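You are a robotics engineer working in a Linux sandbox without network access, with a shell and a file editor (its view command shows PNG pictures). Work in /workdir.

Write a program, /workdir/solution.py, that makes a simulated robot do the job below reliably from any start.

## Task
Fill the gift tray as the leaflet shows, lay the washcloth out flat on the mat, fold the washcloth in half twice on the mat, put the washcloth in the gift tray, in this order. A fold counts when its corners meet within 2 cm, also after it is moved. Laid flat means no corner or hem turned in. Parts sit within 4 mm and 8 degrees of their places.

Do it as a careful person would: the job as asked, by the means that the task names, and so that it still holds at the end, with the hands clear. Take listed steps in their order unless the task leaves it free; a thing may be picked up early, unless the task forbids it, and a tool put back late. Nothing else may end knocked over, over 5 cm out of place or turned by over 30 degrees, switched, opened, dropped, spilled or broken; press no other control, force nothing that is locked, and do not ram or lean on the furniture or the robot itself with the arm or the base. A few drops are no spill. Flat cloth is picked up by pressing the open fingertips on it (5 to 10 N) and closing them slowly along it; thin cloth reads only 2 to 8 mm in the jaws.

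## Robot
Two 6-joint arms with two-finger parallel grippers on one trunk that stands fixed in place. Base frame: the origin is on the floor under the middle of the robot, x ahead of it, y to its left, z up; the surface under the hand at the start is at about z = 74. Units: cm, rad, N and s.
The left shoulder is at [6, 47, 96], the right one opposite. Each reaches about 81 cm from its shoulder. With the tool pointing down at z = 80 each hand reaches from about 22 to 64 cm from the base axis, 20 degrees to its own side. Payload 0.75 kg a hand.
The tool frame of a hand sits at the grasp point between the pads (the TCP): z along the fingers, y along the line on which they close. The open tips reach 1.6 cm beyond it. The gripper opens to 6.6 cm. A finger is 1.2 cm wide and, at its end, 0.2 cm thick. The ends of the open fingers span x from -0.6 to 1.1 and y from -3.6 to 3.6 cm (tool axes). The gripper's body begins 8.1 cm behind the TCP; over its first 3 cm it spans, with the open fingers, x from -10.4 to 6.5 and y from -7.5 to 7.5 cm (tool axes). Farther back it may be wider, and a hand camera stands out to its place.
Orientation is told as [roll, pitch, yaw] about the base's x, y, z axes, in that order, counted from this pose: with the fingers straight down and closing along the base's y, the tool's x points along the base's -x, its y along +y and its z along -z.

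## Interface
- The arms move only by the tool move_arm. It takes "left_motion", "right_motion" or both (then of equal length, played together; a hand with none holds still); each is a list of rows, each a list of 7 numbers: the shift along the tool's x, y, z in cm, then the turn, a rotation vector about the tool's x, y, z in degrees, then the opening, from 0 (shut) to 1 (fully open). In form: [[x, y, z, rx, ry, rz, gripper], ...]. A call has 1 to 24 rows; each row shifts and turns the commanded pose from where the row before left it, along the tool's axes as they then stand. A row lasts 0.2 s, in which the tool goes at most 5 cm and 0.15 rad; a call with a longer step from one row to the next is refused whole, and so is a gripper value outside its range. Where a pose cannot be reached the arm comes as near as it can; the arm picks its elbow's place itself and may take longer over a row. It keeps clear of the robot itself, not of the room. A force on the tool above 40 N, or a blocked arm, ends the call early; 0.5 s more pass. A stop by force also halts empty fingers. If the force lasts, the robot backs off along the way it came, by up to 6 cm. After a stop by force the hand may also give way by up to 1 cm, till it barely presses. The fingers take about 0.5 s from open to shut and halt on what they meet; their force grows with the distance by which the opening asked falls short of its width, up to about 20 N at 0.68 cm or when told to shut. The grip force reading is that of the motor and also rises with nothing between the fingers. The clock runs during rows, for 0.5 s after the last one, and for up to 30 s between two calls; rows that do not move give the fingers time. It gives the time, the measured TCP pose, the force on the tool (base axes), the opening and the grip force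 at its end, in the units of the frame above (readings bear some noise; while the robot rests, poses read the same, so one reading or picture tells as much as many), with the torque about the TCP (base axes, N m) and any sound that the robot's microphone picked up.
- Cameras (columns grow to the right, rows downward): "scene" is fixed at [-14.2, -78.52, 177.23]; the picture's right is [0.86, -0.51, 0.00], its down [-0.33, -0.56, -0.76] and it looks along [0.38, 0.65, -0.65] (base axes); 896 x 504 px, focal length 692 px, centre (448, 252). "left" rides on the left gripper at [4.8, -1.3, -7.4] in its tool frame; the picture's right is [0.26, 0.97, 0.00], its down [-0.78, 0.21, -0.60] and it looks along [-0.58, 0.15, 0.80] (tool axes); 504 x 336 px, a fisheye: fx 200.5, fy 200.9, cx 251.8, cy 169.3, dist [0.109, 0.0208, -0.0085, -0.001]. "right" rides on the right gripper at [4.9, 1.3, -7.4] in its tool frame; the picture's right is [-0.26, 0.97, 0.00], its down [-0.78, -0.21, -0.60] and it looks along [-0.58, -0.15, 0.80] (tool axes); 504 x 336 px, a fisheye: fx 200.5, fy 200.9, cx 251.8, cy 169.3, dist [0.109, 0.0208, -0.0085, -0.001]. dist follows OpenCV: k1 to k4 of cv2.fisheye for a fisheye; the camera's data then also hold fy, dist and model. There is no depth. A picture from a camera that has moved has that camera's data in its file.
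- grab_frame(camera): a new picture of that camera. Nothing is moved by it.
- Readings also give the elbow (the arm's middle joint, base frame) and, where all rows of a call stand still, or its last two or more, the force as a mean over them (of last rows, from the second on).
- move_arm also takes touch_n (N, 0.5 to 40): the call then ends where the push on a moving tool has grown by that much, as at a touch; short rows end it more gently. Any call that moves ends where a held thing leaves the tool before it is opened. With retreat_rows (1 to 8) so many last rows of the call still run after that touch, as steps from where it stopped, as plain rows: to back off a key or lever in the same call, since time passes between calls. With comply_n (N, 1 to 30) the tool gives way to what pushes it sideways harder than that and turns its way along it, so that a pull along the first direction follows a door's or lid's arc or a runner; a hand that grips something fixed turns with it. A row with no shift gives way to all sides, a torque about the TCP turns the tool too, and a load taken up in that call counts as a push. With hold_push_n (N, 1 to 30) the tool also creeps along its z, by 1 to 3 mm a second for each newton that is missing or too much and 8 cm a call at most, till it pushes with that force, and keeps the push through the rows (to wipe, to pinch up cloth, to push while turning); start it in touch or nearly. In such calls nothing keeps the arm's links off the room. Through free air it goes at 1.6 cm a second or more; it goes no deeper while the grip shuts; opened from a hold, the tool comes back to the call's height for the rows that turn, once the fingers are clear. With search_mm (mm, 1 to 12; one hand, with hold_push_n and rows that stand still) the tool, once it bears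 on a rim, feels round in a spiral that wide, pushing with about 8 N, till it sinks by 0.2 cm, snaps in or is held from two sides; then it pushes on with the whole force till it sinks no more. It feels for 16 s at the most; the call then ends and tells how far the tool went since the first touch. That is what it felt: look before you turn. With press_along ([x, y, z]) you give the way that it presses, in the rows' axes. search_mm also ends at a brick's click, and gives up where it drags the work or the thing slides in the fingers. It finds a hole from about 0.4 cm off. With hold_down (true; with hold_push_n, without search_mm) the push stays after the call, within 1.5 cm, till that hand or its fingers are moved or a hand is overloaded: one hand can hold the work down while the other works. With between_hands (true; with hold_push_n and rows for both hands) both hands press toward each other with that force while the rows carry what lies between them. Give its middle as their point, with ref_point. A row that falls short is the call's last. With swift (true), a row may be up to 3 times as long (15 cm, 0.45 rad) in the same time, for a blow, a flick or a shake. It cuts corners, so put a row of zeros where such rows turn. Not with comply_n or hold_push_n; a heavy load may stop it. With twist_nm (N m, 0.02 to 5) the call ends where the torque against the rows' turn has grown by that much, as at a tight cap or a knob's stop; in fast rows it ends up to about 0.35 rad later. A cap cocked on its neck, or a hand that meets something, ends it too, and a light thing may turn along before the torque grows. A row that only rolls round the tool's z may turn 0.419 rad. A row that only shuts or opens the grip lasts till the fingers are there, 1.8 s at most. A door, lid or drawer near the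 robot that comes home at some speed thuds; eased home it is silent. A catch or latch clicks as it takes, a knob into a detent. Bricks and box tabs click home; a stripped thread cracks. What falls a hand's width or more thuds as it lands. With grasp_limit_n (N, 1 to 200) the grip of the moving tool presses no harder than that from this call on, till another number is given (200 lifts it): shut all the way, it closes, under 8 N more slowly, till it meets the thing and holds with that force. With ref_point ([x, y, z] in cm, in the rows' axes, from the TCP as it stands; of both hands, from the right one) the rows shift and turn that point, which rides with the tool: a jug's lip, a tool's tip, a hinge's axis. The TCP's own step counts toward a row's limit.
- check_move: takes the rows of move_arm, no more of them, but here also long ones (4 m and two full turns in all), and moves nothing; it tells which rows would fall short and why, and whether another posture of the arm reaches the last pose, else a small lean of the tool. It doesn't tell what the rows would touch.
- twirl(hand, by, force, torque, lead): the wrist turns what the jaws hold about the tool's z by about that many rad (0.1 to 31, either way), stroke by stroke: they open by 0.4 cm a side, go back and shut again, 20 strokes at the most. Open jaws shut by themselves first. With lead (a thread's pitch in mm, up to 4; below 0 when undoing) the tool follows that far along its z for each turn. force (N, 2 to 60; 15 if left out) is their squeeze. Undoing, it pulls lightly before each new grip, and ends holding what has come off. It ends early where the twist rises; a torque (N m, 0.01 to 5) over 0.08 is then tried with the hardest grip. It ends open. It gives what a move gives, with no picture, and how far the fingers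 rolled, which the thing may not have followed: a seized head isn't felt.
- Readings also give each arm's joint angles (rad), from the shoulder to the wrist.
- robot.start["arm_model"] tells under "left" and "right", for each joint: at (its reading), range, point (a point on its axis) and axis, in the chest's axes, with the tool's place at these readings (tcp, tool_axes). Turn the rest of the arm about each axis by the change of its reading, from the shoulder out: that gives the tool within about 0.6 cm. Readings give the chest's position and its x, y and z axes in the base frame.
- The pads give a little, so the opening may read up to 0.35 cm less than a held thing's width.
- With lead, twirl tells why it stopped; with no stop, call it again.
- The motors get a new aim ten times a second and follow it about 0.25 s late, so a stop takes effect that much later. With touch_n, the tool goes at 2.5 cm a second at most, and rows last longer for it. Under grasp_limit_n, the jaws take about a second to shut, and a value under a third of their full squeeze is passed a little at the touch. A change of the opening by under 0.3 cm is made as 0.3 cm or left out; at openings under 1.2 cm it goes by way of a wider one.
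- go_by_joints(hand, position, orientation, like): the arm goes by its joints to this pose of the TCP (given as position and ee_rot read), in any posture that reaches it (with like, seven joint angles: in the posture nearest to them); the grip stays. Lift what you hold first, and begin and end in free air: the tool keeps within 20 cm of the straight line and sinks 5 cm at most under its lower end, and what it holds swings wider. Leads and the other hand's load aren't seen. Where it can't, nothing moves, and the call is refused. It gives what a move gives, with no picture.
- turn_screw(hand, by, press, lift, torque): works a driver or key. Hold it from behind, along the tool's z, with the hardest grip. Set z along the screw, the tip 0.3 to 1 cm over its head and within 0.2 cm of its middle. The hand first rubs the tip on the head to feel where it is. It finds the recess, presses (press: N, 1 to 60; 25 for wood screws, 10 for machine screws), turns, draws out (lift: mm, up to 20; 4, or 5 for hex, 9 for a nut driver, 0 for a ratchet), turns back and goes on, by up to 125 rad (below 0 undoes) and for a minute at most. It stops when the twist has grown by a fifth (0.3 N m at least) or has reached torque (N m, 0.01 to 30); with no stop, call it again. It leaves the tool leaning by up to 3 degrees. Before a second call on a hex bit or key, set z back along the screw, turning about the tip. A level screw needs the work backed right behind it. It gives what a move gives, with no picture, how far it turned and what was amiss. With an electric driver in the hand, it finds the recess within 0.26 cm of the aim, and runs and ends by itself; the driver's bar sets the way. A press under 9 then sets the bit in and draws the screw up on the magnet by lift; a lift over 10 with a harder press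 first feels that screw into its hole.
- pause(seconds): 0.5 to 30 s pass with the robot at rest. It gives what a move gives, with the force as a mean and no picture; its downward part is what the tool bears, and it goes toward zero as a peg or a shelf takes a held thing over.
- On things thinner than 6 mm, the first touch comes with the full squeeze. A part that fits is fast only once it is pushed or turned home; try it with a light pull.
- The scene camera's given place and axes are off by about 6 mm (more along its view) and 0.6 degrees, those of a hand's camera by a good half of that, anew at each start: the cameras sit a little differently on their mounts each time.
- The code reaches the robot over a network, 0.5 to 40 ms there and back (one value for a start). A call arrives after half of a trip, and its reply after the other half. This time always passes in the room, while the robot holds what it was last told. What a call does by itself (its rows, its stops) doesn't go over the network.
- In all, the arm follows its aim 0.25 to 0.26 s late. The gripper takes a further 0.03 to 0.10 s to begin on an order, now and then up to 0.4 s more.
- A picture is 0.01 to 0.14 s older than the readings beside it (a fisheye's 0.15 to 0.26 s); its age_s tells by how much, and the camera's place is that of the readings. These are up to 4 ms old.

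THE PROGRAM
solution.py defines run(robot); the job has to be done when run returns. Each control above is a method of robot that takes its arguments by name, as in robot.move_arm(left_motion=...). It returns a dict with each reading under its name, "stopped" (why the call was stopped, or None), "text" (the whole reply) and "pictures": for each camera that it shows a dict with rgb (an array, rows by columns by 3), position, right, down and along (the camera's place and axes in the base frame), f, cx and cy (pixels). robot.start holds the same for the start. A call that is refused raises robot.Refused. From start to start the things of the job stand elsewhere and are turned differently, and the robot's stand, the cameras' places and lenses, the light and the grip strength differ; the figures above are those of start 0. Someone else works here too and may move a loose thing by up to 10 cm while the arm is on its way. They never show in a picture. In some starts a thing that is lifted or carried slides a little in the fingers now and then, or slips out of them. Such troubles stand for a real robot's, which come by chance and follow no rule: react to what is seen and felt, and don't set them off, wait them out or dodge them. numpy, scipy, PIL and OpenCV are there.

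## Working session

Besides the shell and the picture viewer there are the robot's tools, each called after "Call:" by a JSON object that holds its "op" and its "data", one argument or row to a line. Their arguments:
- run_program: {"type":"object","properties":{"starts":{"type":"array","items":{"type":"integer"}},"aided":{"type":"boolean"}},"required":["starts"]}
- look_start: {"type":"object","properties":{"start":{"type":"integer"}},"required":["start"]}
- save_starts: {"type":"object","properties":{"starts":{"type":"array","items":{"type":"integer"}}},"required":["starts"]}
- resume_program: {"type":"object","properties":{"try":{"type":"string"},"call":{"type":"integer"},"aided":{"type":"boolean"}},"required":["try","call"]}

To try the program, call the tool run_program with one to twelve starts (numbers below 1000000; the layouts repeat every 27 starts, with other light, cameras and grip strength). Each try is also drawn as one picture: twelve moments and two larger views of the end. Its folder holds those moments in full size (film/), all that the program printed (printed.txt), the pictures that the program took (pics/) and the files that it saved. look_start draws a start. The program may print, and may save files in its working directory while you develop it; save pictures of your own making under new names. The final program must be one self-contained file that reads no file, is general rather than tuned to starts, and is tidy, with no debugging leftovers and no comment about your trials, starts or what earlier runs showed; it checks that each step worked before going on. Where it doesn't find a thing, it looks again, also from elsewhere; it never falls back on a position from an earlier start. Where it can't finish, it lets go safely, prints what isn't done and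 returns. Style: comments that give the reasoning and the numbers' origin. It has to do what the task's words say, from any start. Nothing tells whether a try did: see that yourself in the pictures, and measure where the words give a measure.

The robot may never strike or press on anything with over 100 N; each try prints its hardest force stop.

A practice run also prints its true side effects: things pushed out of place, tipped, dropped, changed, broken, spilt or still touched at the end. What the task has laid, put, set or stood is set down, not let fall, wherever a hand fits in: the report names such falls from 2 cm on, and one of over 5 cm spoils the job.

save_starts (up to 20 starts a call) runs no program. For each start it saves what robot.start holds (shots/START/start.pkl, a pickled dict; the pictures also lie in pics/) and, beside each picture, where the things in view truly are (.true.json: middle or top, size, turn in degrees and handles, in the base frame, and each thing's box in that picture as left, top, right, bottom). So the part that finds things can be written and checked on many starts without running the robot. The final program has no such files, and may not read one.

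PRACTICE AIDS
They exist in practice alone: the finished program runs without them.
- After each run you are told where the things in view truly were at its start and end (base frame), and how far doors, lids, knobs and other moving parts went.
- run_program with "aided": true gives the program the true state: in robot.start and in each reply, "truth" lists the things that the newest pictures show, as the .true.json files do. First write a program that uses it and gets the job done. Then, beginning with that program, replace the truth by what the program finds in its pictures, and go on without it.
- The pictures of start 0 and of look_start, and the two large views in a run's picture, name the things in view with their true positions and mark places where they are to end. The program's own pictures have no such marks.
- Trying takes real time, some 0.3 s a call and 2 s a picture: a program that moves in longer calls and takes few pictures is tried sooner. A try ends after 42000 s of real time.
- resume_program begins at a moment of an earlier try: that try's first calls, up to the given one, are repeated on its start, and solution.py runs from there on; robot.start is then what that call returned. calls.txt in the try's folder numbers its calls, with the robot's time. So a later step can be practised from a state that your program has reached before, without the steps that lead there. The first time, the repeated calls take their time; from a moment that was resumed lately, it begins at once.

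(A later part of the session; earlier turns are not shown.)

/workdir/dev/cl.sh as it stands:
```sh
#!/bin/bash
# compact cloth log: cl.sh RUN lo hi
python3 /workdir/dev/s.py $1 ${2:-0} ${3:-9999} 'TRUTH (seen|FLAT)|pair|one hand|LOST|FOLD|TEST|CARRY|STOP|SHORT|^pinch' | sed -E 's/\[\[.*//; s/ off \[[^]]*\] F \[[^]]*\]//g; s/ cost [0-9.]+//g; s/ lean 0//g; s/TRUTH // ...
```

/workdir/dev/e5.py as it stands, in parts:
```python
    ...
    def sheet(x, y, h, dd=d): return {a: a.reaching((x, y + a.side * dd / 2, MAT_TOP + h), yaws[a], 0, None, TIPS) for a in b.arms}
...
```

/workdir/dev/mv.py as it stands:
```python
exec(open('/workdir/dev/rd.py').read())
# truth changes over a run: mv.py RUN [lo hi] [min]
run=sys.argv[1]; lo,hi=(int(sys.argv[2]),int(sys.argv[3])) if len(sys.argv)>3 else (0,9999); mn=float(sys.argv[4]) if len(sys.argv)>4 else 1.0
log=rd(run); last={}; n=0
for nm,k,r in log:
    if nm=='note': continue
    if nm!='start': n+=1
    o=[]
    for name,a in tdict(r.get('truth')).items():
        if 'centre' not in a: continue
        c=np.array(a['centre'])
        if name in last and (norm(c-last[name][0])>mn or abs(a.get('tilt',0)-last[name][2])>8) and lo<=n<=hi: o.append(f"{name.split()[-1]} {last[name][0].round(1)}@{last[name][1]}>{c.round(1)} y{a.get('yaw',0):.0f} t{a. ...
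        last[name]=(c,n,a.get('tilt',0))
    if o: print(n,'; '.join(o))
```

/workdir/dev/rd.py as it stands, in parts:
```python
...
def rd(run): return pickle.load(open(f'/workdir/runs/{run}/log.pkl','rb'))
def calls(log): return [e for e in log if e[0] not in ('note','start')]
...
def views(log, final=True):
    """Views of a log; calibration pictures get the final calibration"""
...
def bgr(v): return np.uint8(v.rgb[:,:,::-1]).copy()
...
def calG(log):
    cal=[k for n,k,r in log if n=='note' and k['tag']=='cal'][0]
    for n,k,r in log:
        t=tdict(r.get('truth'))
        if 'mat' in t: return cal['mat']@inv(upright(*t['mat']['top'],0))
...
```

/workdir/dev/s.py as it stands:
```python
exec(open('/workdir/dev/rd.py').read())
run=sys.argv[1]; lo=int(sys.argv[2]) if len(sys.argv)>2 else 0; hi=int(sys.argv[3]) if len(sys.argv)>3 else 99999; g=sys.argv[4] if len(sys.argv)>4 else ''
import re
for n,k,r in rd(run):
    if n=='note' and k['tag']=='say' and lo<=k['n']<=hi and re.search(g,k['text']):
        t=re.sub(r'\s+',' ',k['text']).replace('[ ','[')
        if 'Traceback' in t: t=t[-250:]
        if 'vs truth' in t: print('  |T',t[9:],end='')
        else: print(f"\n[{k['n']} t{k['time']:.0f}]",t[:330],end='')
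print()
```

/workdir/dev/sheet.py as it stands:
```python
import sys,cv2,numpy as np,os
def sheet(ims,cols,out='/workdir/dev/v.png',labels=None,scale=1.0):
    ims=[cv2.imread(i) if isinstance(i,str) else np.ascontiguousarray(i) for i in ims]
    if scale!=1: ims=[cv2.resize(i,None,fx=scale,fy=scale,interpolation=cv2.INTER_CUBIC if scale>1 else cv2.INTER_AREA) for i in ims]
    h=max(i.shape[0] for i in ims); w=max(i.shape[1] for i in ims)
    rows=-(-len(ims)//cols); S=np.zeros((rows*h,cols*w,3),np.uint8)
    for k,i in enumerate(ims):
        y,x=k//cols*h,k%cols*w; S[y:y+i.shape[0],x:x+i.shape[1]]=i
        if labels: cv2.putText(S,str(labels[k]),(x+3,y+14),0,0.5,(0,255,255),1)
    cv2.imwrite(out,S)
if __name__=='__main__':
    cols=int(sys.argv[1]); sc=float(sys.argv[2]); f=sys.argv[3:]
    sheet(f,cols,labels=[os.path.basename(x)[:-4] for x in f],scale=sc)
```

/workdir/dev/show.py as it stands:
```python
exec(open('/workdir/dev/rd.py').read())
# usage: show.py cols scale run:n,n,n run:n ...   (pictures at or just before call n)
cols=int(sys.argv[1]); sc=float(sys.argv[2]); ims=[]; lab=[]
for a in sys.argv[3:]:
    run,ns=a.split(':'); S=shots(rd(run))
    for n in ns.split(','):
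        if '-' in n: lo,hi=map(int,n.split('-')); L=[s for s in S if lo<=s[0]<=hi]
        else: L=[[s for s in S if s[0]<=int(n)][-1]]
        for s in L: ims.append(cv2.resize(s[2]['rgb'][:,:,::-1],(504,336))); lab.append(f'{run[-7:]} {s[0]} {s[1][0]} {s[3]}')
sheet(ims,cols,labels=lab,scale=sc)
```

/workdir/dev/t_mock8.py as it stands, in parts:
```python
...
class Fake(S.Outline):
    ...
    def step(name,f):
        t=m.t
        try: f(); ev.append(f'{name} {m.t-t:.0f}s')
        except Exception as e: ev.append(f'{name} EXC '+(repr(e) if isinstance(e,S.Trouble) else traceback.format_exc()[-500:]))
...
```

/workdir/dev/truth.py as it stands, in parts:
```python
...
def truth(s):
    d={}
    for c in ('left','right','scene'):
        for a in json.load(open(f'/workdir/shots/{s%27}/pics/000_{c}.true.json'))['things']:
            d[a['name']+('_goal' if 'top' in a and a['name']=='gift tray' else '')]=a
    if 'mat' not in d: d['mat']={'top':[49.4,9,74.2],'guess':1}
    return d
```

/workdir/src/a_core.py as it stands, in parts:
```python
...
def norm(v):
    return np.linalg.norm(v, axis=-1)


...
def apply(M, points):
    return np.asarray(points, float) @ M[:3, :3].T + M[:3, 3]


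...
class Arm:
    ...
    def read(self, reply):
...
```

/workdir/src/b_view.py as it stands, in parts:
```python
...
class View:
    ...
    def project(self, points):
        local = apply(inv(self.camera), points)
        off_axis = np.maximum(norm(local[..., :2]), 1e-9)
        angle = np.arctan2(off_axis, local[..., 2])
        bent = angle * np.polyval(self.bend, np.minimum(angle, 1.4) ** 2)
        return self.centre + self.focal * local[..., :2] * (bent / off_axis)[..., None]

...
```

```bash
cd /workdir; bash dev/cl.sh 014_start43 100 260 | cut -c1-420; python3 dev/s.py 014_start43 110 240 'TRUTH (seen|before)|tip moved|nearest' | cut -c1-170
```

```text
 |  | pinch right w 0.25
[118 t152] seen 1.0  | pair 2.32 [27.6 13.2] sq 0.79 [26.4 -15.7] sq 0.65 | pinch left w 0.59 | pinch right w 0.31 lean 12
[147 t193] seen 0.95  | pair 2.38 [31.4 12.5] sq 0.67 [26.3 -16.2] sq 0.91 | pinch left w 0.43 | pinch right w 0.25 lean 6
[176 t233] seen 1.0  | pair 2.28 [29.7 14.2] sq 0.65 [28. -14.7] sq 0.73 | pinch left w 0.4 | pinch right w 0.4
[200 t269] seen 0.99  | pair 1.7 [26.7 -15.2] sq 0.90 [56.3 -17.0] sq 0.56 | pinch left w 0.34 lean 24 | pinch right w 0.28
[224 t304] seen 0.99  | one hand right [36.0 -13.5] 0.0 | LOST the cloth's tip is no longer where it was
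[236 t319] seen 0.99  | one hand left [39.8 15.4] 0.0 | LOST the cloth's tip is no longer where it was
[248 t333] seen 0.99  | one hand right [43.9 -14.6] 0.0 | LOST the cloth's tip is no longer where it was
[260 t346] seen 0.99  | one hand left [31.2 8.0] 0.0

[118 t152] TRUTH seen 1.0 [[55.6, -17.0, 74.9], [26.3, -16.1, 75.2], [27.4, 13.6, 74.5], [56.8, 11.8, 75.5]]
[121 t159] tip moved [-0.19 -0.04] [96. 93.]
[125 t163]  nearest corners left [0.21 27.02] [2 1]
[128 t166] tip moved [-0.57 1.46] [107. 99.]
[132 t171]  nearest corners right [1.03 25.27] [1 2]
[137 t183] TRUTH before release 0.94 [[26.2, -16.6, 74.5], [54.2, -16.6, 76.1], [53.9, 10.2, 75.1], [32.0, 12.5, 74.6]]
[147 t193] TRUTH seen 0.95 [[26.2, -16.6, 74.5], [55.7, -17.6, 75.0], [55.8, 10.9, 76.0], [32.0, 12.5, 74.6]]
[150 t199] tip moved [-0.73 -0.39] [102. 104.]
[154 t204]  nearest corners left [0.93 24.29] [3 2]
[157 t206] tip moved [-0.31 1.02] [104. 97.]
[161 t211]  nearest corners right [0.24 26.14] [0 3]
[166 t223] TRUTH before release 0.91 [[54.2, -16.7, 75.6], [27.7, -15.2, 74.9], [29.5, 14.3, 74.3], [53.4, 10.9, 74.9]]
[176 t233] TRUTH seen 1.0 [[57.2, -16.3, 74.7], [27.7, -15.2, 74.9], [29.5, 14.3, 74.3], [58.6, 12.4, 76.0]]
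[179 t239] tip moved [-0.25 -0.16] [102. 96.]
[183 t244]  nearest corners left [0.6 25.08] [2 3]
[186 t246] tip moved [-1.1 1.82] [106. 98.]
[190 t251]  nearest corners right [0.76 25.22] [1 2]
[194 t262] TRUTH before release 0.92 [[26.4, -15.5, 74.5], [54.1, -15.8, 75.9], [53.8, 9.4, 74.6], [33.1, 10.3, 74.5]]
[200 t269] TRUTH seen 0.99 [[26.5, -15.5, 74.5], [55.9, -17.5, 75.2], [59.1, 10.9, 75.0], [33.1, 10.3, 74.5]]
[203 t274] tip moved [-0.11 0. ] [105. 97.]
[207 t278]  nearest corners left [0.68 25.49] [0 1]
[210 t281] tip moved [-3.95 -1.67] [115. 103.]
[214 t286]  nearest corners right [0.96 23.63] [1 0]
[218 t297] TRUTH before release 0.84 [[54.1, 7.9, 75.1], [53.8, -14.7, 76.2], [28.2, -12.6, 74.5], [32.8, 16.6, 75.3]]
[224 t304] TRUTH seen 0.99 [[61.4, 12.7, 74.5], [57.0, -15.3, 75.3], [28.3, -12.5, 74.5], [32.9, 16.7, 75.3]]
[236 t319] TRUTH seen 0.99 [[61.4, 12.7, 74.5], [57.0, -15.3, 75.3], [28.3, -12.5, 74.5], [32.9, 16.7, 75.3]]
```

Call:
{"op": "resume_program", "data": {
  "try": "014_start29",
  "call": 3
}}

```text
start 29: the program ran to its end; ended at 6 s after 1 calls; force stops 0; side effects: none; picture: runs/015_start29/film.png
truly, at the start (base frame, cm): gift tray middle [42.8, -43.3, 75.2], turned 2.0 degrees; wooden insert middle [23.2, 37.4, 75.5], turned 91.0 degrees; lavender candle middle [47.6, -50.6, 77.0], turned 2.0 degrees; bath salts bottle middle [38.3, -43.0, 78.1], turned 2.0 degrees; lip balm middle [47.3, -42.6, 77.7], turned 2.0 degrees; honey soap middle [39.1, -50.9, 76.9], turned 10.0 degrees; gift card middle [38.7, 42.2, 78.3], turned -93.0 degrees; washcloth middle [47.0, 37.1, 76.2], its own corners [[45.1, 38.7, 74.3], [40.2, 27.1, 76.4], [55.8, 33.6, 74.3], [55.8, 42.5, 74.3]], 30% lying open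; mat top [39.4, -1.0, 74.2], turned -90.0 degrees; gift tray top [42.9, -46.6, 74.5], turned 2.0 degrees; leaflet middle [72.7, -15.5, 87.3], turned -84.0 degrees
truly, at the end (base frame, cm): gift tray middle [42.8, -43.3, 75.2], turned 2.0 degrees; wooden insert middle [23.2, 37.4, 75.5], turned 91.0 degrees; lavender candle middle [47.6, -50.6, 77.0], turned 2.0 degrees; bath salts bottle middle [38.3, -43.0, 78.1], turned 2.0 degrees; lip balm middle [47.3, -42.6, 77.7], turned 2.0 degrees; honey soap middle [39.1, -50.9, 76.9], turned 10.0 degrees; gift card middle [38.7, 42.2, 78.3], turned -93.0 degrees; washcloth middle [47.0, 37.1, 76.2], its own corners [[45.1, 38.7, 74.3], [40.2, 27.1, 76.4], [55.8, 33.6, 74.3], [55.8, 42.5, 74.3]], 30% lying open; mat top [39.4, -1.0, 74.2], turned -90.0 degrees; gift tray top [42.9, -46.6, 74.5], turned 2.0 degrees; card rest middle [38.7, 42.2, 75.3], turned -93.0 degrees
1798474592.5365343 1798474602.4634926
```

Call:
{"op": "resume_program", "data": {
  "try": "014_start46",
  "call": 3
}}

```text
start 46: the program ran to its end; ended at 7 s after 1 calls; force stops 0; side effects: none; picture: runs/016_start46/film.png
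truly, at the start (base frame, cm): gift tray middle [37.4, -45.6, 75.3], turned -169.0 degrees; wooden insert middle [24.8, 13.3, 75.5], turned -88.0 degrees; lavender candle middle [31.6, -39.1, 77.2], turned -169.0 degrees; bath salts bottle middle [42.0, -45.3, 78.2], turned -169.0 degrees; lip balm middle [33.1, -47.0, 77.8], turned -169.0 degrees; honey soap middle [39.9, -37.5, 77.1], turned -161.0 degrees; gift card middle [39.2, 16.3, 78.3], turned -101.0 degrees; washcloth middle [44.8, 11.4, 76.3], its own corners [[42.4, 13.2, 74.3], [37.4, 2.7, 75.3], [46.2, 3.3, 78.0], [53.8, 16.9, 74.3]], 31% lying open; mat top [39.4, -21.0, 74.2], turned -90.0 degrees; gift tray top [36.8, -42.4, 74.7], turned -169.0 degrees; card rest middle [39.2, 16.3, 75.3], turned -101.0 degrees; leaflet middle [68.7, -35.4, 87.3], turned -94.0 degrees
truly, at the end (base frame, cm): gift tray middle [37.4, -45.6, 75.3], turned -169.0 degrees; wooden insert middle [24.8, 13.3, 75.5], turned -88.0 degrees; lavender candle middle [31.6, -39.1, 77.2], turned -169.0 degrees; bath salts bottle middle [42.0, -45.3, 78.2], turned -169.0 degrees; lip balm middle [33.1, -47.0, 77.8], turned -169.0 degrees; honey soap middle [39.9, -37.5, 77.1], turned -161.0 degrees; gift card middle [39.2, 16.3, 78.3], turned -101.0 degrees; washcloth middle [44.8, 11.4, 76.3], its own corners [[42.4, 13.2, 74.3], [37.4, 2.7, 75.3], [46.2, 3.3, 78.0], [53.8, 16.9, 74.3]], 31% lying open; mat top [39.4, -21.0, 74.2], turned -90.0 degrees; gift tray top [36.8, -42.4, 74.7], turned -169.0 degrees; card rest middle [39.2, 16.3, 75.3], turned -101.0 degrees
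1798474683.7845812 1798474692.4176872
```

```bash
cd /workdir
cat > dev/t_pk.py <<'E'
exec(open('/workdir/dev/rd.py').read())
# t_pk.py cols run:n,n ... : raw crops round the true corners of the cloth, contrast raised
cols=int(sys.argv[1]); ims=[];lab=[]
for a in sys.argv[2:]:
    run,ns=a.split(':'); log=rd(run); G=calG(log); V=views(log)
    for n in map(int,ns.split(',')):
        v=[v for v in V if v.n<=n][-1]; C=apply(G,v.truth['washcloth']['own_corners']); uv=v.project(C); c=uv.mean(0)
        h=int(200*7/norm(v.camera[:3,3]-C.mean(0))); k=360/(2*h)
        im=cv2.resize(cv2.getRectSubPix(bgr(v),(2*h,2*h),tuple(map(float,c))),(360,360),interpolation=cv2.INTER_CUBIC)
        for i,p in enumerate((uv-c)*k+180): cv2.circle(im,tuple(map(int,p)),2,[(0,0,255),(0,255,0),(255,0,0),(0,255,255)][i],-1)
        ims.append(im); lab.append(f'{run[-2:]} {v.n}')
sheet(ims,cols,labels=lab,scale=1)
E
python3 dev/t_pk.py 4 014_start40:212,215,245,248,281,284 014_start47:283,286,316,319,352,355
```

```text
(no output)
```

View /workdir/dev/v.png

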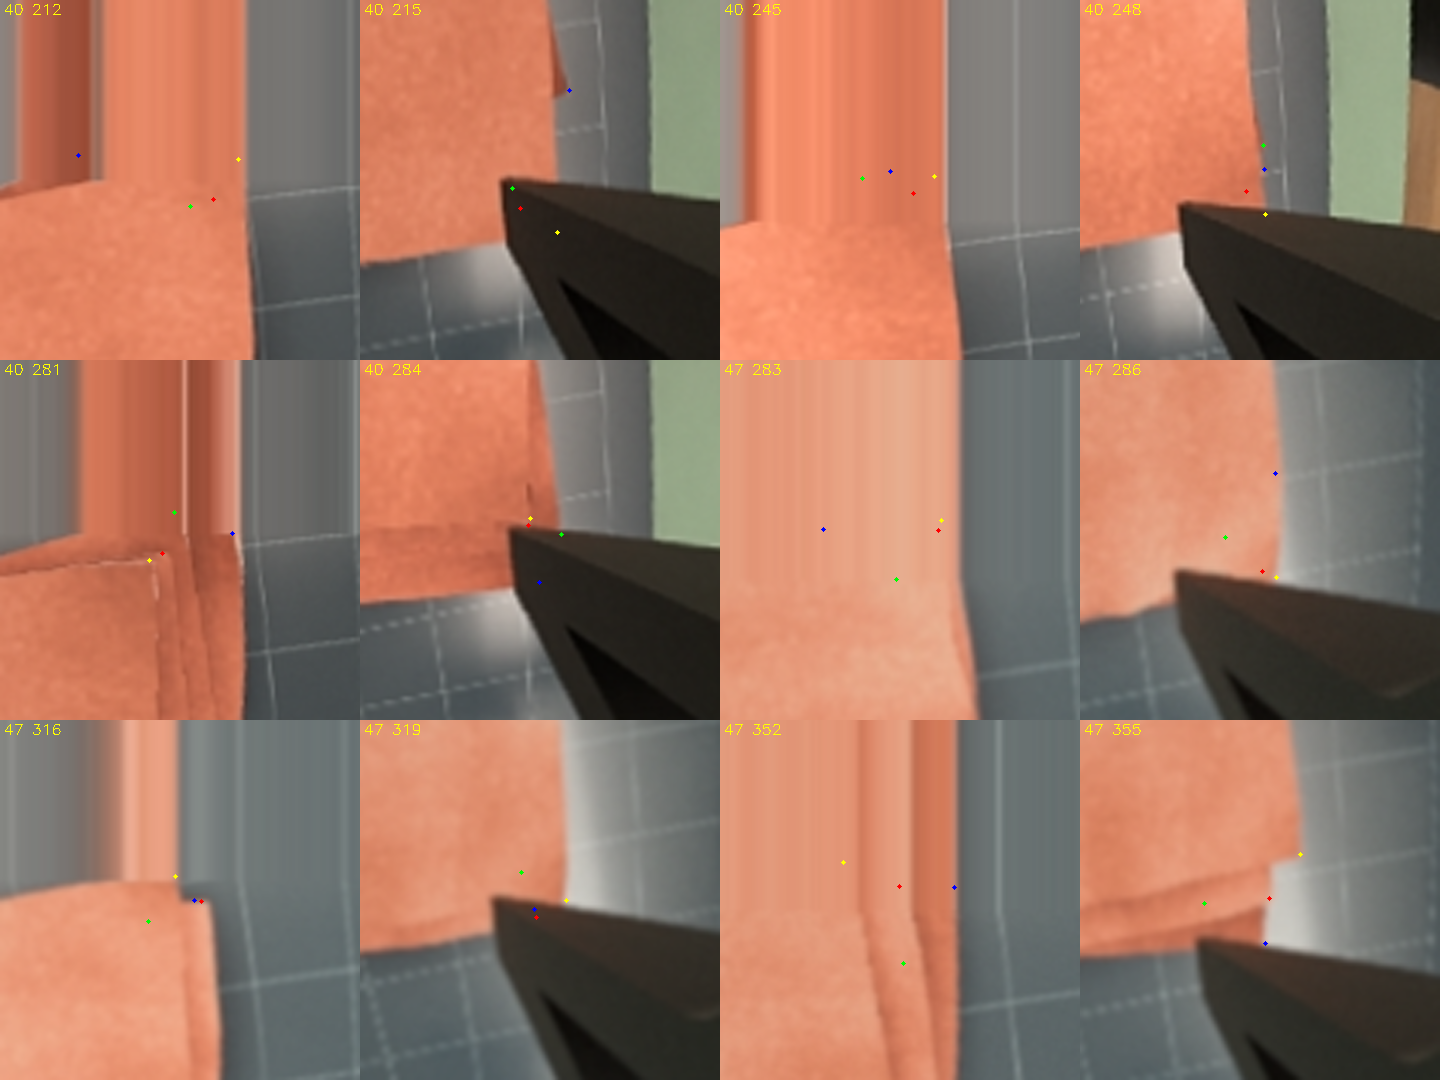

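```bash
cd /workdir; python3 dev/mv.py 014_start57 0 999 0.4 | cut -c1-200 | head -50; python3 dev/s.py 014_start57 0 999 'tray shift|take|width|LOST|STOP|SHORT|set down|seated|Trace|way' | cut -c1-200
```

```text
80 tray [ 38.9 -28.6  75.3]@79>[ 40.  -40.3  75.2] y-153 t0; candle [ 31.5 -23.9  77.2]@79>[ 32.6 -35.7  77. ] y-153 t0; bottle [ 43.1 -27.1  78.2]@79>[ 44.2 -38.7  78.1] y-153 t0; balm [ 35.1 -31.1  
97 card [34.8 33.4 78.3]@96>[34.7 33.2 79.6] y-125 t0; rest [34.8 33.4 75.3]@96>[34.6 33.3 76.6] y-125 t1
98 card [34.7 33.2 79.6]@97>[29.4  0.5 79.4] y-123 t1; rest [34.6 33.3 76.6]@97>[29.3  0.5 76.4] y-123 t1
101 card [29.4  0.4 79.4]@100>[29.9  0.  78.6] y-123 t1; rest [29.3  0.5 76.4]@100>[29.9  0.  75.6] y-123 t1
110 insert [25.4 30.3 75.5]@109>[27.2 30.4 75.5] y-90 t0
126 insert [27.2 30.4 75.5]@125>[27.4 30.3 77.2] y-90 t0
127 insert [27.4 30.3 77.2]@126>[41.5  0.7 76.3] y-90 t1
130 insert [41.5  0.7 76.2]@129>[41.7  0.3 75.7] y-90 t0
149 insert [41.5  0.3 75.7]@148>[41.1  0.  75.8] y-91 t1
150 insert [41.1  0.  75.8]@149>[ 53.2 -56.   84.3] y-153 t1; bottle [ 44.2 -38.7  78.1]@149>[ 44.2 -43.3  76.1] y180 t90
153 insert [ 53.2 -56.   84.3]@152>[ 44.8 -49.2  79.2] y-153 t5
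154 insert [ 44.8 -49.2  79.2]@153>[ 44.8 -49.1  78.8] y-153 t5
155 insert [ 44.8 -49.1  78.8]@154>[ 45.2 -49.1  78.3] y-153 t6; bottle [ 44.2 -43.3  76.1]@154>[ 44.5 -43.4  76.3] y175 t100
157 tray [ 40.  -40.3  75.2]@156>[ 40.  -40.7  75.2] y-152 t0; candle [ 32.6 -35.7  77. ]@156>[ 32.5 -36.1  77. ] y-152 t0; balm [ 36.2 -42.8  77.7]@156>[ 36.2 -43.2  77.7] y-152 t0; soap [ 40.2 -31.8
159 insert [ 45.5 -49.6  78.2]@158>[ 44.8 -50.   78.4] y-153 t5
163 tray [ 40.  -40.8  75.2]@162>[ 39.6 -41.5  75.2] y-154 t0; insert [ 44.6 -50.1  78.1]@162>[ 44.5 -51.   80.8] y-154 t12; candle [ 32.5 -36.2  77. ]@162>[ 32.3 -36.7  77. ] y-154 t0; bottle [ 44.6 

[72 t71] tray shift [1. -11. 0.]
[78 t84] take tray [0.03 -0.03 0.07] [-1.2 -0.8 1.2]
[79 t85] width 0.55 29.4
[95 t110] take card rest [0.16 0.02 0.01] [0.5 0. 1. ]
[96 t111] width 3.1 30.8
[101 t117] set down card rest [0.27 0.43 0.05 0.01 -0.01 0.01] [-1.5 2. 5.9]
[109 t129] STOP stopped in row 5 (left hand): the force on the tool changed by as much as was asked; the commanded pose now lies on the row's line, as far along as the tool got
[124 t150] take insert [0.05 -0.06 0.13] [0.6 -0.2 1.1]
[125 t151] width 5.74 29.8
[130 t158] set down insert [0.2 0.02 -0.03 0. -0.01 -0. ] [-1.5 2.6 9. ]
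[147 t179] take insert [0.55 0.15 0.73] [-3.6 -4.5 0.2]
[148 t181] width 5.74 29.7
[154 t191] way [1. 1. 0.]
[165 t205] ^^^^^^^^^^^^^^^^^ File "solution.py", line 1534, in fit_in self.refit(thing, self.look(arm), (-10, 10, -20, 20, -30, 30)) ~~~~~~~~~~^^^^^^^^^^^^^^^^^^^^^^^^^^^^^^^^^^^^^^^^^^^^^^^^^^^^ Type
```

```bash
cd /workdir; cat > dev/t_call.py <<'E'
exec(open('/workdir/dev/rd.py').read())
# t_call.py RUN hand lo hi : commanded vs reached per call
run,h,lo,hi=sys.argv[1],sys.argv[2],int(sys.argv[3]),int(sys.argv[4]); C=calls(rd(run))
for i in range(lo,hi+1):
    n,k,r=C[i-1]; rows=k.get(h+'_motion')
    print(i,n,'t%.1f'%r.get('time',0),len(rows) if rows else '',np.round(r.get(h+'_position',0),1),np.round(r.get(h+'_joint angles',0),2),np.round(r.get(h+'_contact_force',0),0),r.get(h+'_gripper_width'),r.get('stopped') or '')
E
python3 dev/t_call.py 014_start57 right 140 156; python3 dev/s.py 014_start57 140 156 | cut -c1-220; python3 dev/show.py 4 0.7 014_start57:130-156
```

```text
140 move_arm t171.2  [ 37.4 -34.7  98.1] [ 0.32 -0.04  0.    1.88  0.1   1.3  -0.43] [2. 0. 0.] 6.61 
141 move_arm t174.1 11 [41.8 -0.2 81. ] [ 0.86  0.96  0.    0.87  0.17  1.22 -0.66] [1. 1. 1.] 6.61 
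142 pause t175.1  [41.8 -0.2 80.9] [ 0.86  0.96  0.    0.88  0.17  1.22 -0.66] [1. 1. 1.] 6.61 
143 grab_frame t0.0  0 0 0 None 
144 move_arm t175.9 1 [41.9 -0.  79.8] [ 0.87  1.01  0.    0.82  0.16  1.25 -0.65] [-3. -4.  0.] 6.61 
145 move_arm t176.7 1 [41.9  0.1 79.7] [ 0.87  1.01  0.    0.82  0.16  1.24 -0.66] [1. 2. 0.] 6.61 
146 move_arm t177.4 1 [41.7  0.  79.7] [ 0.87  1.01  0.    0.82  0.17  1.25 -0.65] [-1. -2. -0.] 6.61 
147 move_arm t179.1 5 [41.6 -0.2 77.7] [ 0.87  1.04  0.    0.83  0.17  1.22 -0.66] [-4. -4.  0.] 6.61 
148 move_arm t180.6 2 [41.7 -0.1 77.8] [ 0.87  1.04  0.    0.81  0.16  1.23 -0.66] [-4. -5.  0.] 5.74 
149 move_arm t181.7 2 [41.3 -0.4 78. ] [ 0.87  1.04  0.    0.81  0.17  1.26 -0.65] [ 4.  4. -2.] 5.74 
150 move_arm t186.4 20 [ 53.2 -56.3  86.5] [-0.26  0.51  0.    1.51  0.18  1.07 -0.7 ] [-4.  0. -2.] 5.74 
151 pause t187.5  [ 53.2 -56.3  86.5] [-0.26  0.51  0.    1.51  0.18  1.07 -0.7 ] [-2.  0. -0.] 5.74 
152 grab_frame t0.0  0 0 0 None 
153 move_arm t189.6 7 [ 45.  -49.7  81.4] [-0.17  0.37  0.    1.97  0.29  0.78 -0.73] [ 3. -2. -2.] 5.74 
154 move_arm t190.7 2 [ 45.  -49.7  81.1] [-0.17  0.37  0.    1.98  0.3   0.75 -0.73] [1. 0. 0.] 5.74 
155 move_arm t192.1 4 [ 45.4 -49.8  80.5] [-0.18  0.39  0.    1.98  0.31  0.72 -0.74] [-0.  0.  8.] 5.74 
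156 move_arm t193.8 6 [ 45.5 -50.   80.4] [-0.18  0.4   0.    1.96  0.32  0.74 -0.74] [-2.  3.  2.] 5.74 

[143 t175] refit insert [-0.08 -0.13 0.03 0.11 0.25 0.05] 0.88 306  |T  [-0.08 -0.04 0.03] -0.3
[147 t179] take insert [0.55 0.15 0.73] [-3.6 -4.5 0.2]
[148 t181] width 5.74 29.7
[152 t188] refit insert held [-0.09 -0.09 -0.41 -0.17 1.51 -0.34] 0.83 268  |T  [-0.26 -0.04 0.09] -0.4
[152 t188] refit tray [-0.02 -0.04 0. 0. 0. 0.12] 0.65 105  |T  [-0.21 -0.01 -0.03] -0.0
[154 t191] way [1. 1. 0.]
[155 t192] sweep [-0.28 -0.28 -0.01] [-0.72 -0.08 0.49 -4.12 3.96 -0.31] [-0.2 0.5 8.1]
[156 t194] sweep [-0.28 0.5 0.24] [-0.74 0.14 0.43 -4.81 3.42 -0.28] [-2. 3.3 2.1]
```

View /workdir/dev/v.png

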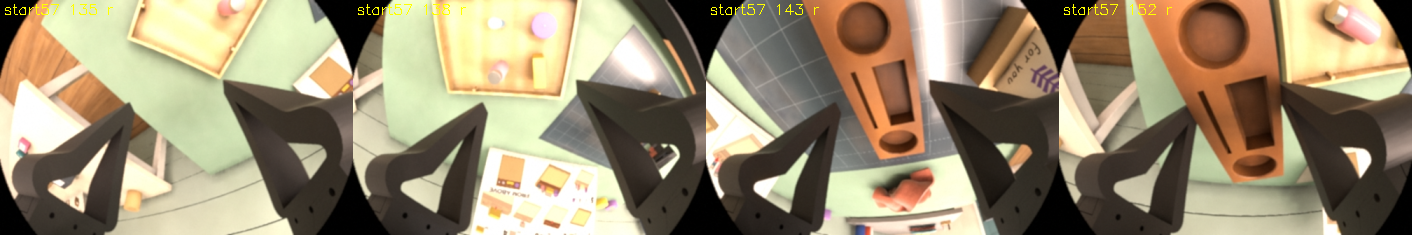

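```bash
cd /workdir; for r in 146 141; do echo == $r; python3 dev/s.py 014_start$r 0 999 'tray shift|LOST|STOP|SHORT|seated|Trace|way|audit end' | cut -c1-170; done; sed -n 1,200p src/b_view.py | head -150
```

```text
== 146

[36 t31] tray shift [11. -17. 0.]
[72 t88] STOP stopped in row 5 (left hand): the force on the tool changed by as much as was asked; the commanded pose now lies on the row's line, as far along as the tool
[116 t149] way [-1. 1. 0.]
[131 t165] seated insert [0.01 -0.03 -0.02 -0.37 -0.21 0.2 ] 0.92
[147 t185] way [-1. 1. 0.]
[163 t203] seated card [0.05 0.09 0.09 0.42 -0.3 -0.84] 0.65
[176 t220] way [-1. 1. 0.]
[191 t236] seated soap [-0.11 0.17 -0.22 2.43 0.24 -1.86] 0.63
[205 t254] way [0.97 -0.22 0. ]
[218 t267] seated candle [0.1 -0.08 -0.29 -0.3 0.13 -3.12] 0.87
[233 t283] way [0.99 -0.14 0. ]
[246 t297] seated bottle [0.23 -0.13 -0.24 0. -0.54 0.24] 0.73
[260 t311] way [0.99 -0.11 0. ]
[272 t324] seated lip balm [-0.11 -0.1 -0.39 -0.01 0.17 -0.01] 0.85
[287 t343] audit end tray 0.21,0.13,0.33,0d | insert 0.25,0.21,0.33,0d | card r -0.01,0.01,-0.00,-0d | card 0.15,0.21,0.33,0d | soap 0.31,0.23,0.33,1d | candle 0.37,0.13,
== 141

[36 t30] tray shift [8. -8. 0.]
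[88 t103] way [-1. 1. 0.]
[103 t119] seated insert [-0.01 0.01 1.1 -0.53 -5.31 0.01] 0.9
[109 t126] seated insert [0.05 0.03 1.04 -0.66 -5.43 0.05] 0.86
[109 t126] LOST the insert is not in its seat
[143 t164] way [-1. 1. 0.]
[158 t183] seated insert [-0.01 0.01 0.09 -0.45 0.05 -0.29] 0.93
[203 t246] way [-1. -1. 0.]
[221 t268] seated card [0.07 0.06 -0.07 1.8 0.44 -0.17] 0.62
[235 t285] way [-1. 1. 0.]
[250 t304] seated soap [-0.04 0.04 -0.15 0.46 -0.18 -0.4 ] 0.58
[262 t321] way [1. -0.04 0. ]
[274 t335] seated candle [0.07 -0.12 -0.19 -0.28 0.4 -3.55] 0.86
[288 t350] way [1. -0.01 0. ]
[300 t364] seated bottle [-0.01 -0.08 -0.08 0.29 -0.01 -2.04] 0.65
[313 t377] way [1. 0.01 0. ]
[325 t391] seated lip balm [-0.1 -0.03 -0.19 -0.17 -0.39 0. ] 0.84
[354 t429] audit end tray 0.32,0.09,0.11,-0d | insert 0.24,0.10,0.11,-0d | card r -0.09,0.03,0.19,0d | card 0.25,0.13,0.11,-0d | soap 0.34,0.14,0.11,-0d | candle 0.21,0.1


# ---------------------------------------------------------------------------
# Pictures
# ---------------------------------------------------------------------------

def finger_solids(width, margin=0.0):
    """Convex hulls of both fingers in the tool frame, as half spaces
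    (normal, offset): a taper and the knuckle, fitted to their outlines."""
    solids = []
    for side in (1, -1):
        gap = width / 2
        taper = [[0, -side, 0, -gap], [0, 0, 1, TIP], [1, 0, 0.11, 1.4], [-1, 0, 0.13, 0.65],
                 [0, side, 0.38, gap + 0.86], [0, 0, -1, 7]]
        knuckle = [[0, -side, 0, -gap - 0.5], [0, side, 0, gap + 3.9], [0, 0, 1, -3.0],
                   [1, 0, -0.28, 2.97], [-1, 0, 0, 2.2], [0, 0, -1, 9]]
        solids += [np.array(solid, float) + [0, 0, 0, margin] for solid in (taper, knuckle)]
    return solids


def entry(origin, directions, solid):
    """How far rays go till they enter a convex solid (inf where they miss it)."""
    rate = directions @ solid[:, :3].T
    t = (solid[:, 3] - solid[:, :3] @ origin) / np.where(np.abs(rate) < 1e-9, 1e-9, rate)
    near, far = np.where(rate < 0, t, 0).max(-1), np.where(rate >= 0, t, np.inf).min(-1)
    return np.where(near < far, near, np.inf)


def sample(image, pixels):
    """Bilinear values at an array of (column, row); zero outside the image."""
    flat = np.float32(pixels).reshape(-1, 2)
    padded = np.pad(flat, ((0, -len(flat) % 1024 + 1024), (0, 0))).reshape(-1, 1024, 2)
    values = cv2.remap(np.float32(image), padded, None, cv2.INTER_LINEAR)
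    return values.reshape(-1, *image.shape[2:])[:len(flat)].reshape(pixels.shape[:-1] + image.shape[2:])


def disc(radius):
    return cv2.getStructuringElement(cv2.MORPH_ELLIPSE, (2 * radius + 1,) * 2)


class View:
    """One picture of a hand's fisheye camera and where it was taken from."""

    def __init__(self, picture, camera, arm):
        self.rgb = np.float32(picture["rgb"])
        self.focal = np.array([picture["f"], picture["fy"]])
        self.centre = np.array([picture["cx"], picture["cy"]])
        self.bend = np.r_[picture["dist"][::-1], 1.0]
        self.camera, self.arm, self.q, self.tool = camera, arm, arm.q.copy(), arm.tool
        rows, columns = self.rgb.shape[:2]
        self.pixels = np.stack(np.meshgrid(np.arange(columns), np.arange(rows)), -1)
        # Usable pixels: inside the lens circle, above the gripper's rail (which
        # crosses the lowest 45 rows) and clear of the fingers.
        coarse = self.pixels[::2, ::2]
        mount = arm.mount()
        directions = self.own_rays(coarse) @ mount[:3, :3].T
        fingers = np.any([np.isfinite(entry(mount[:3, 3], directions, solid))
                          for solid in finger_solids(arm.width, 0.08)], axis=0)
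        self.fingers = cv2.resize(np.uint8(fingers), (columns, rows), interpolation=cv2.INTER_NEAREST) > 0
        self.lens = (norm(self.pixels - self.centre) < 245) & (self.pixels[..., 1] < rows - 45)
        self.clear = self.lens & ~self.fingers

    @property
    def eye(self):
        return self.camera[:3, 3]

    def own_rays(self, pixels):
        flat = (np.asarray(pixels, float) - self.centre) / self.focal
        bent = angle = np.maximum(norm(flat), 1e-9)
        for _ in range(10):
            angle = bent / np.polyval(self.bend, np.minimum(angle, 1.4) ** 2)
        return np.concatenate([flat * (np.sin(angle) / bent)[..., None], np.cos(angle)[..., None]], -1)

    def rays(self, pixels):
        return self.own_rays(pixels) @ self.camera[:3, :3].T

    def project(self, points):
        local = apply(inv(self.camera), points)
        off_axis = np.maximum(norm(local[..., :2]), 1e-9)
        angle = np.arctan2(off_axis, local[..., 2])
        bent = angle * np.polyval(self.bend, np.minimum(angle, 1.4) ** 2)
        return self.centre + self.focal * local[..., :2] * (bent / off_axis)[..., None]

    def on_level(self, pixels, z):
        """Where the pixels' rays meet the height z (far off if they never do)."""
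        rays = self.rays(pixels)
        return self.eye + rays * ((z - self.eye[2]) / np.minimum(rays[..., 2], -1e-3))[..., None]

    def at(self, image, points):
        return sample(image, self.project(points))

    def find_table_colour(self):
        """The table is the commonest bright hue within the arms' reach."""
        floor = self.on_level(self.pixels, TABLE)
        near = self.clear & (np.abs(floor[..., 0] - 42) < 22) & (np.abs(floor[..., 1]) < 60)
        colours = cv2.blur(self.rgb, (5, 5))[near] + 1
        colours = colours[colours[:, 1] > 1.04 * colours[:, 0]]
        greenness = colours[:, 1] ** 2 / (colours[:, 0] * colours[:, 2])
        return np.median(colours[greenness > np.percentile(greenness, 90) ** 0.7], axis=0)

    def balance(self, table_colour):
        """Takes out the camera's cast by the table's colour. In logs of red/green and
        blue/green, grey then lies at (0.18, 0.12) and each colour on a ray from it."""
        self.smooth = cv2.GaussianBlur(self.rgb, (0, 0), 0.8)
        logs = np.log((self.smooth + 2) / (table_colour + 2))
        red, blue = logs[..., 0] - logs[..., 1] - 0.18, logs[..., 2] - logs[..., 1] - 0.12
        # In a bright picture red is the first to clip; it may then be up to 30 % higher.
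        clipped = (self.smooth[..., 0] > 250) & (self.smooth[..., 2] < 225)
        red = red + np.log([1.0, 1.15, 1.3], dtype=np.float32)[:, None, None] * clipped
        self.hue, self.chroma, self.light = np.degrees(np.arctan2(blue, red)), np.hypot(red, blue), logs[..., 1]
        self.masks = {}

    def mask(self, colour):
        if colour not in self.masks:
            hue, spread, weakest, strongest, darkest, lightest = COLOURS[colour]
            fits = (np.abs(wrap(self.hue - hue)) <= spread) & (self.chroma >= weakest) & (self.chroma < strongest)
            fits = fits.any(0) & (self.light > darkest) & (self.light < lightest)
            if colour == "white":   # where red has clipped, pale wood differs from white only in blue
                fits = np.where(self.smooth[..., 0] > 250, self.smooth[..., 2] > 248, fits)
            self.masks[colour] = fits & self.clear
        return self.masks[colour]

    def moved_to(self, tool):
        """This picture's frame at another pose of the hand, to foresee what it would show."""
        view = copy.copy(self)
        view.tool, view.camera = tool, tool @ self.arm.mount()
        return view


# Hue and its spread, then the ranges of chroma and of light (log, against the
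# table), measured on the things in bright and dim light.
COLOURS = {
    "table": (-146, 30, 0.11, 0.4, -0.75, 9),
    "mat": (140, 35, 0.05, 0.4, -9, -0.2),
    "cloth": (-18, 14, 0.24, 9, -1.5, 9),
    "walnut": (-43, 10, 0.26, 9, -1.9, 0),
    "wood": (-67, 15, 0.1, 0.5, -1.0, 9),
    "any wood": (-57, 25, 0.1, 9, -1.9, 9),   # the tray with the insert in it
    "yellow": (-86, 16, 0.36, 9, -0.8, 9),
    "purple": (58, 16, 0.18, 9, -1.2, 9),
    "pink": (15, 18, 0.13, 9, -0.8, 9),
    "blue": (160, 16, 0.25, 9, -0.9, 9),
    "white": (0, 180, 0, 0.1, -0.35, 9),
}


# ---------------------------------------------------------------------------
# Fitting shapes to the edges in pictures
# ---------------------------------------------------------------------------
```

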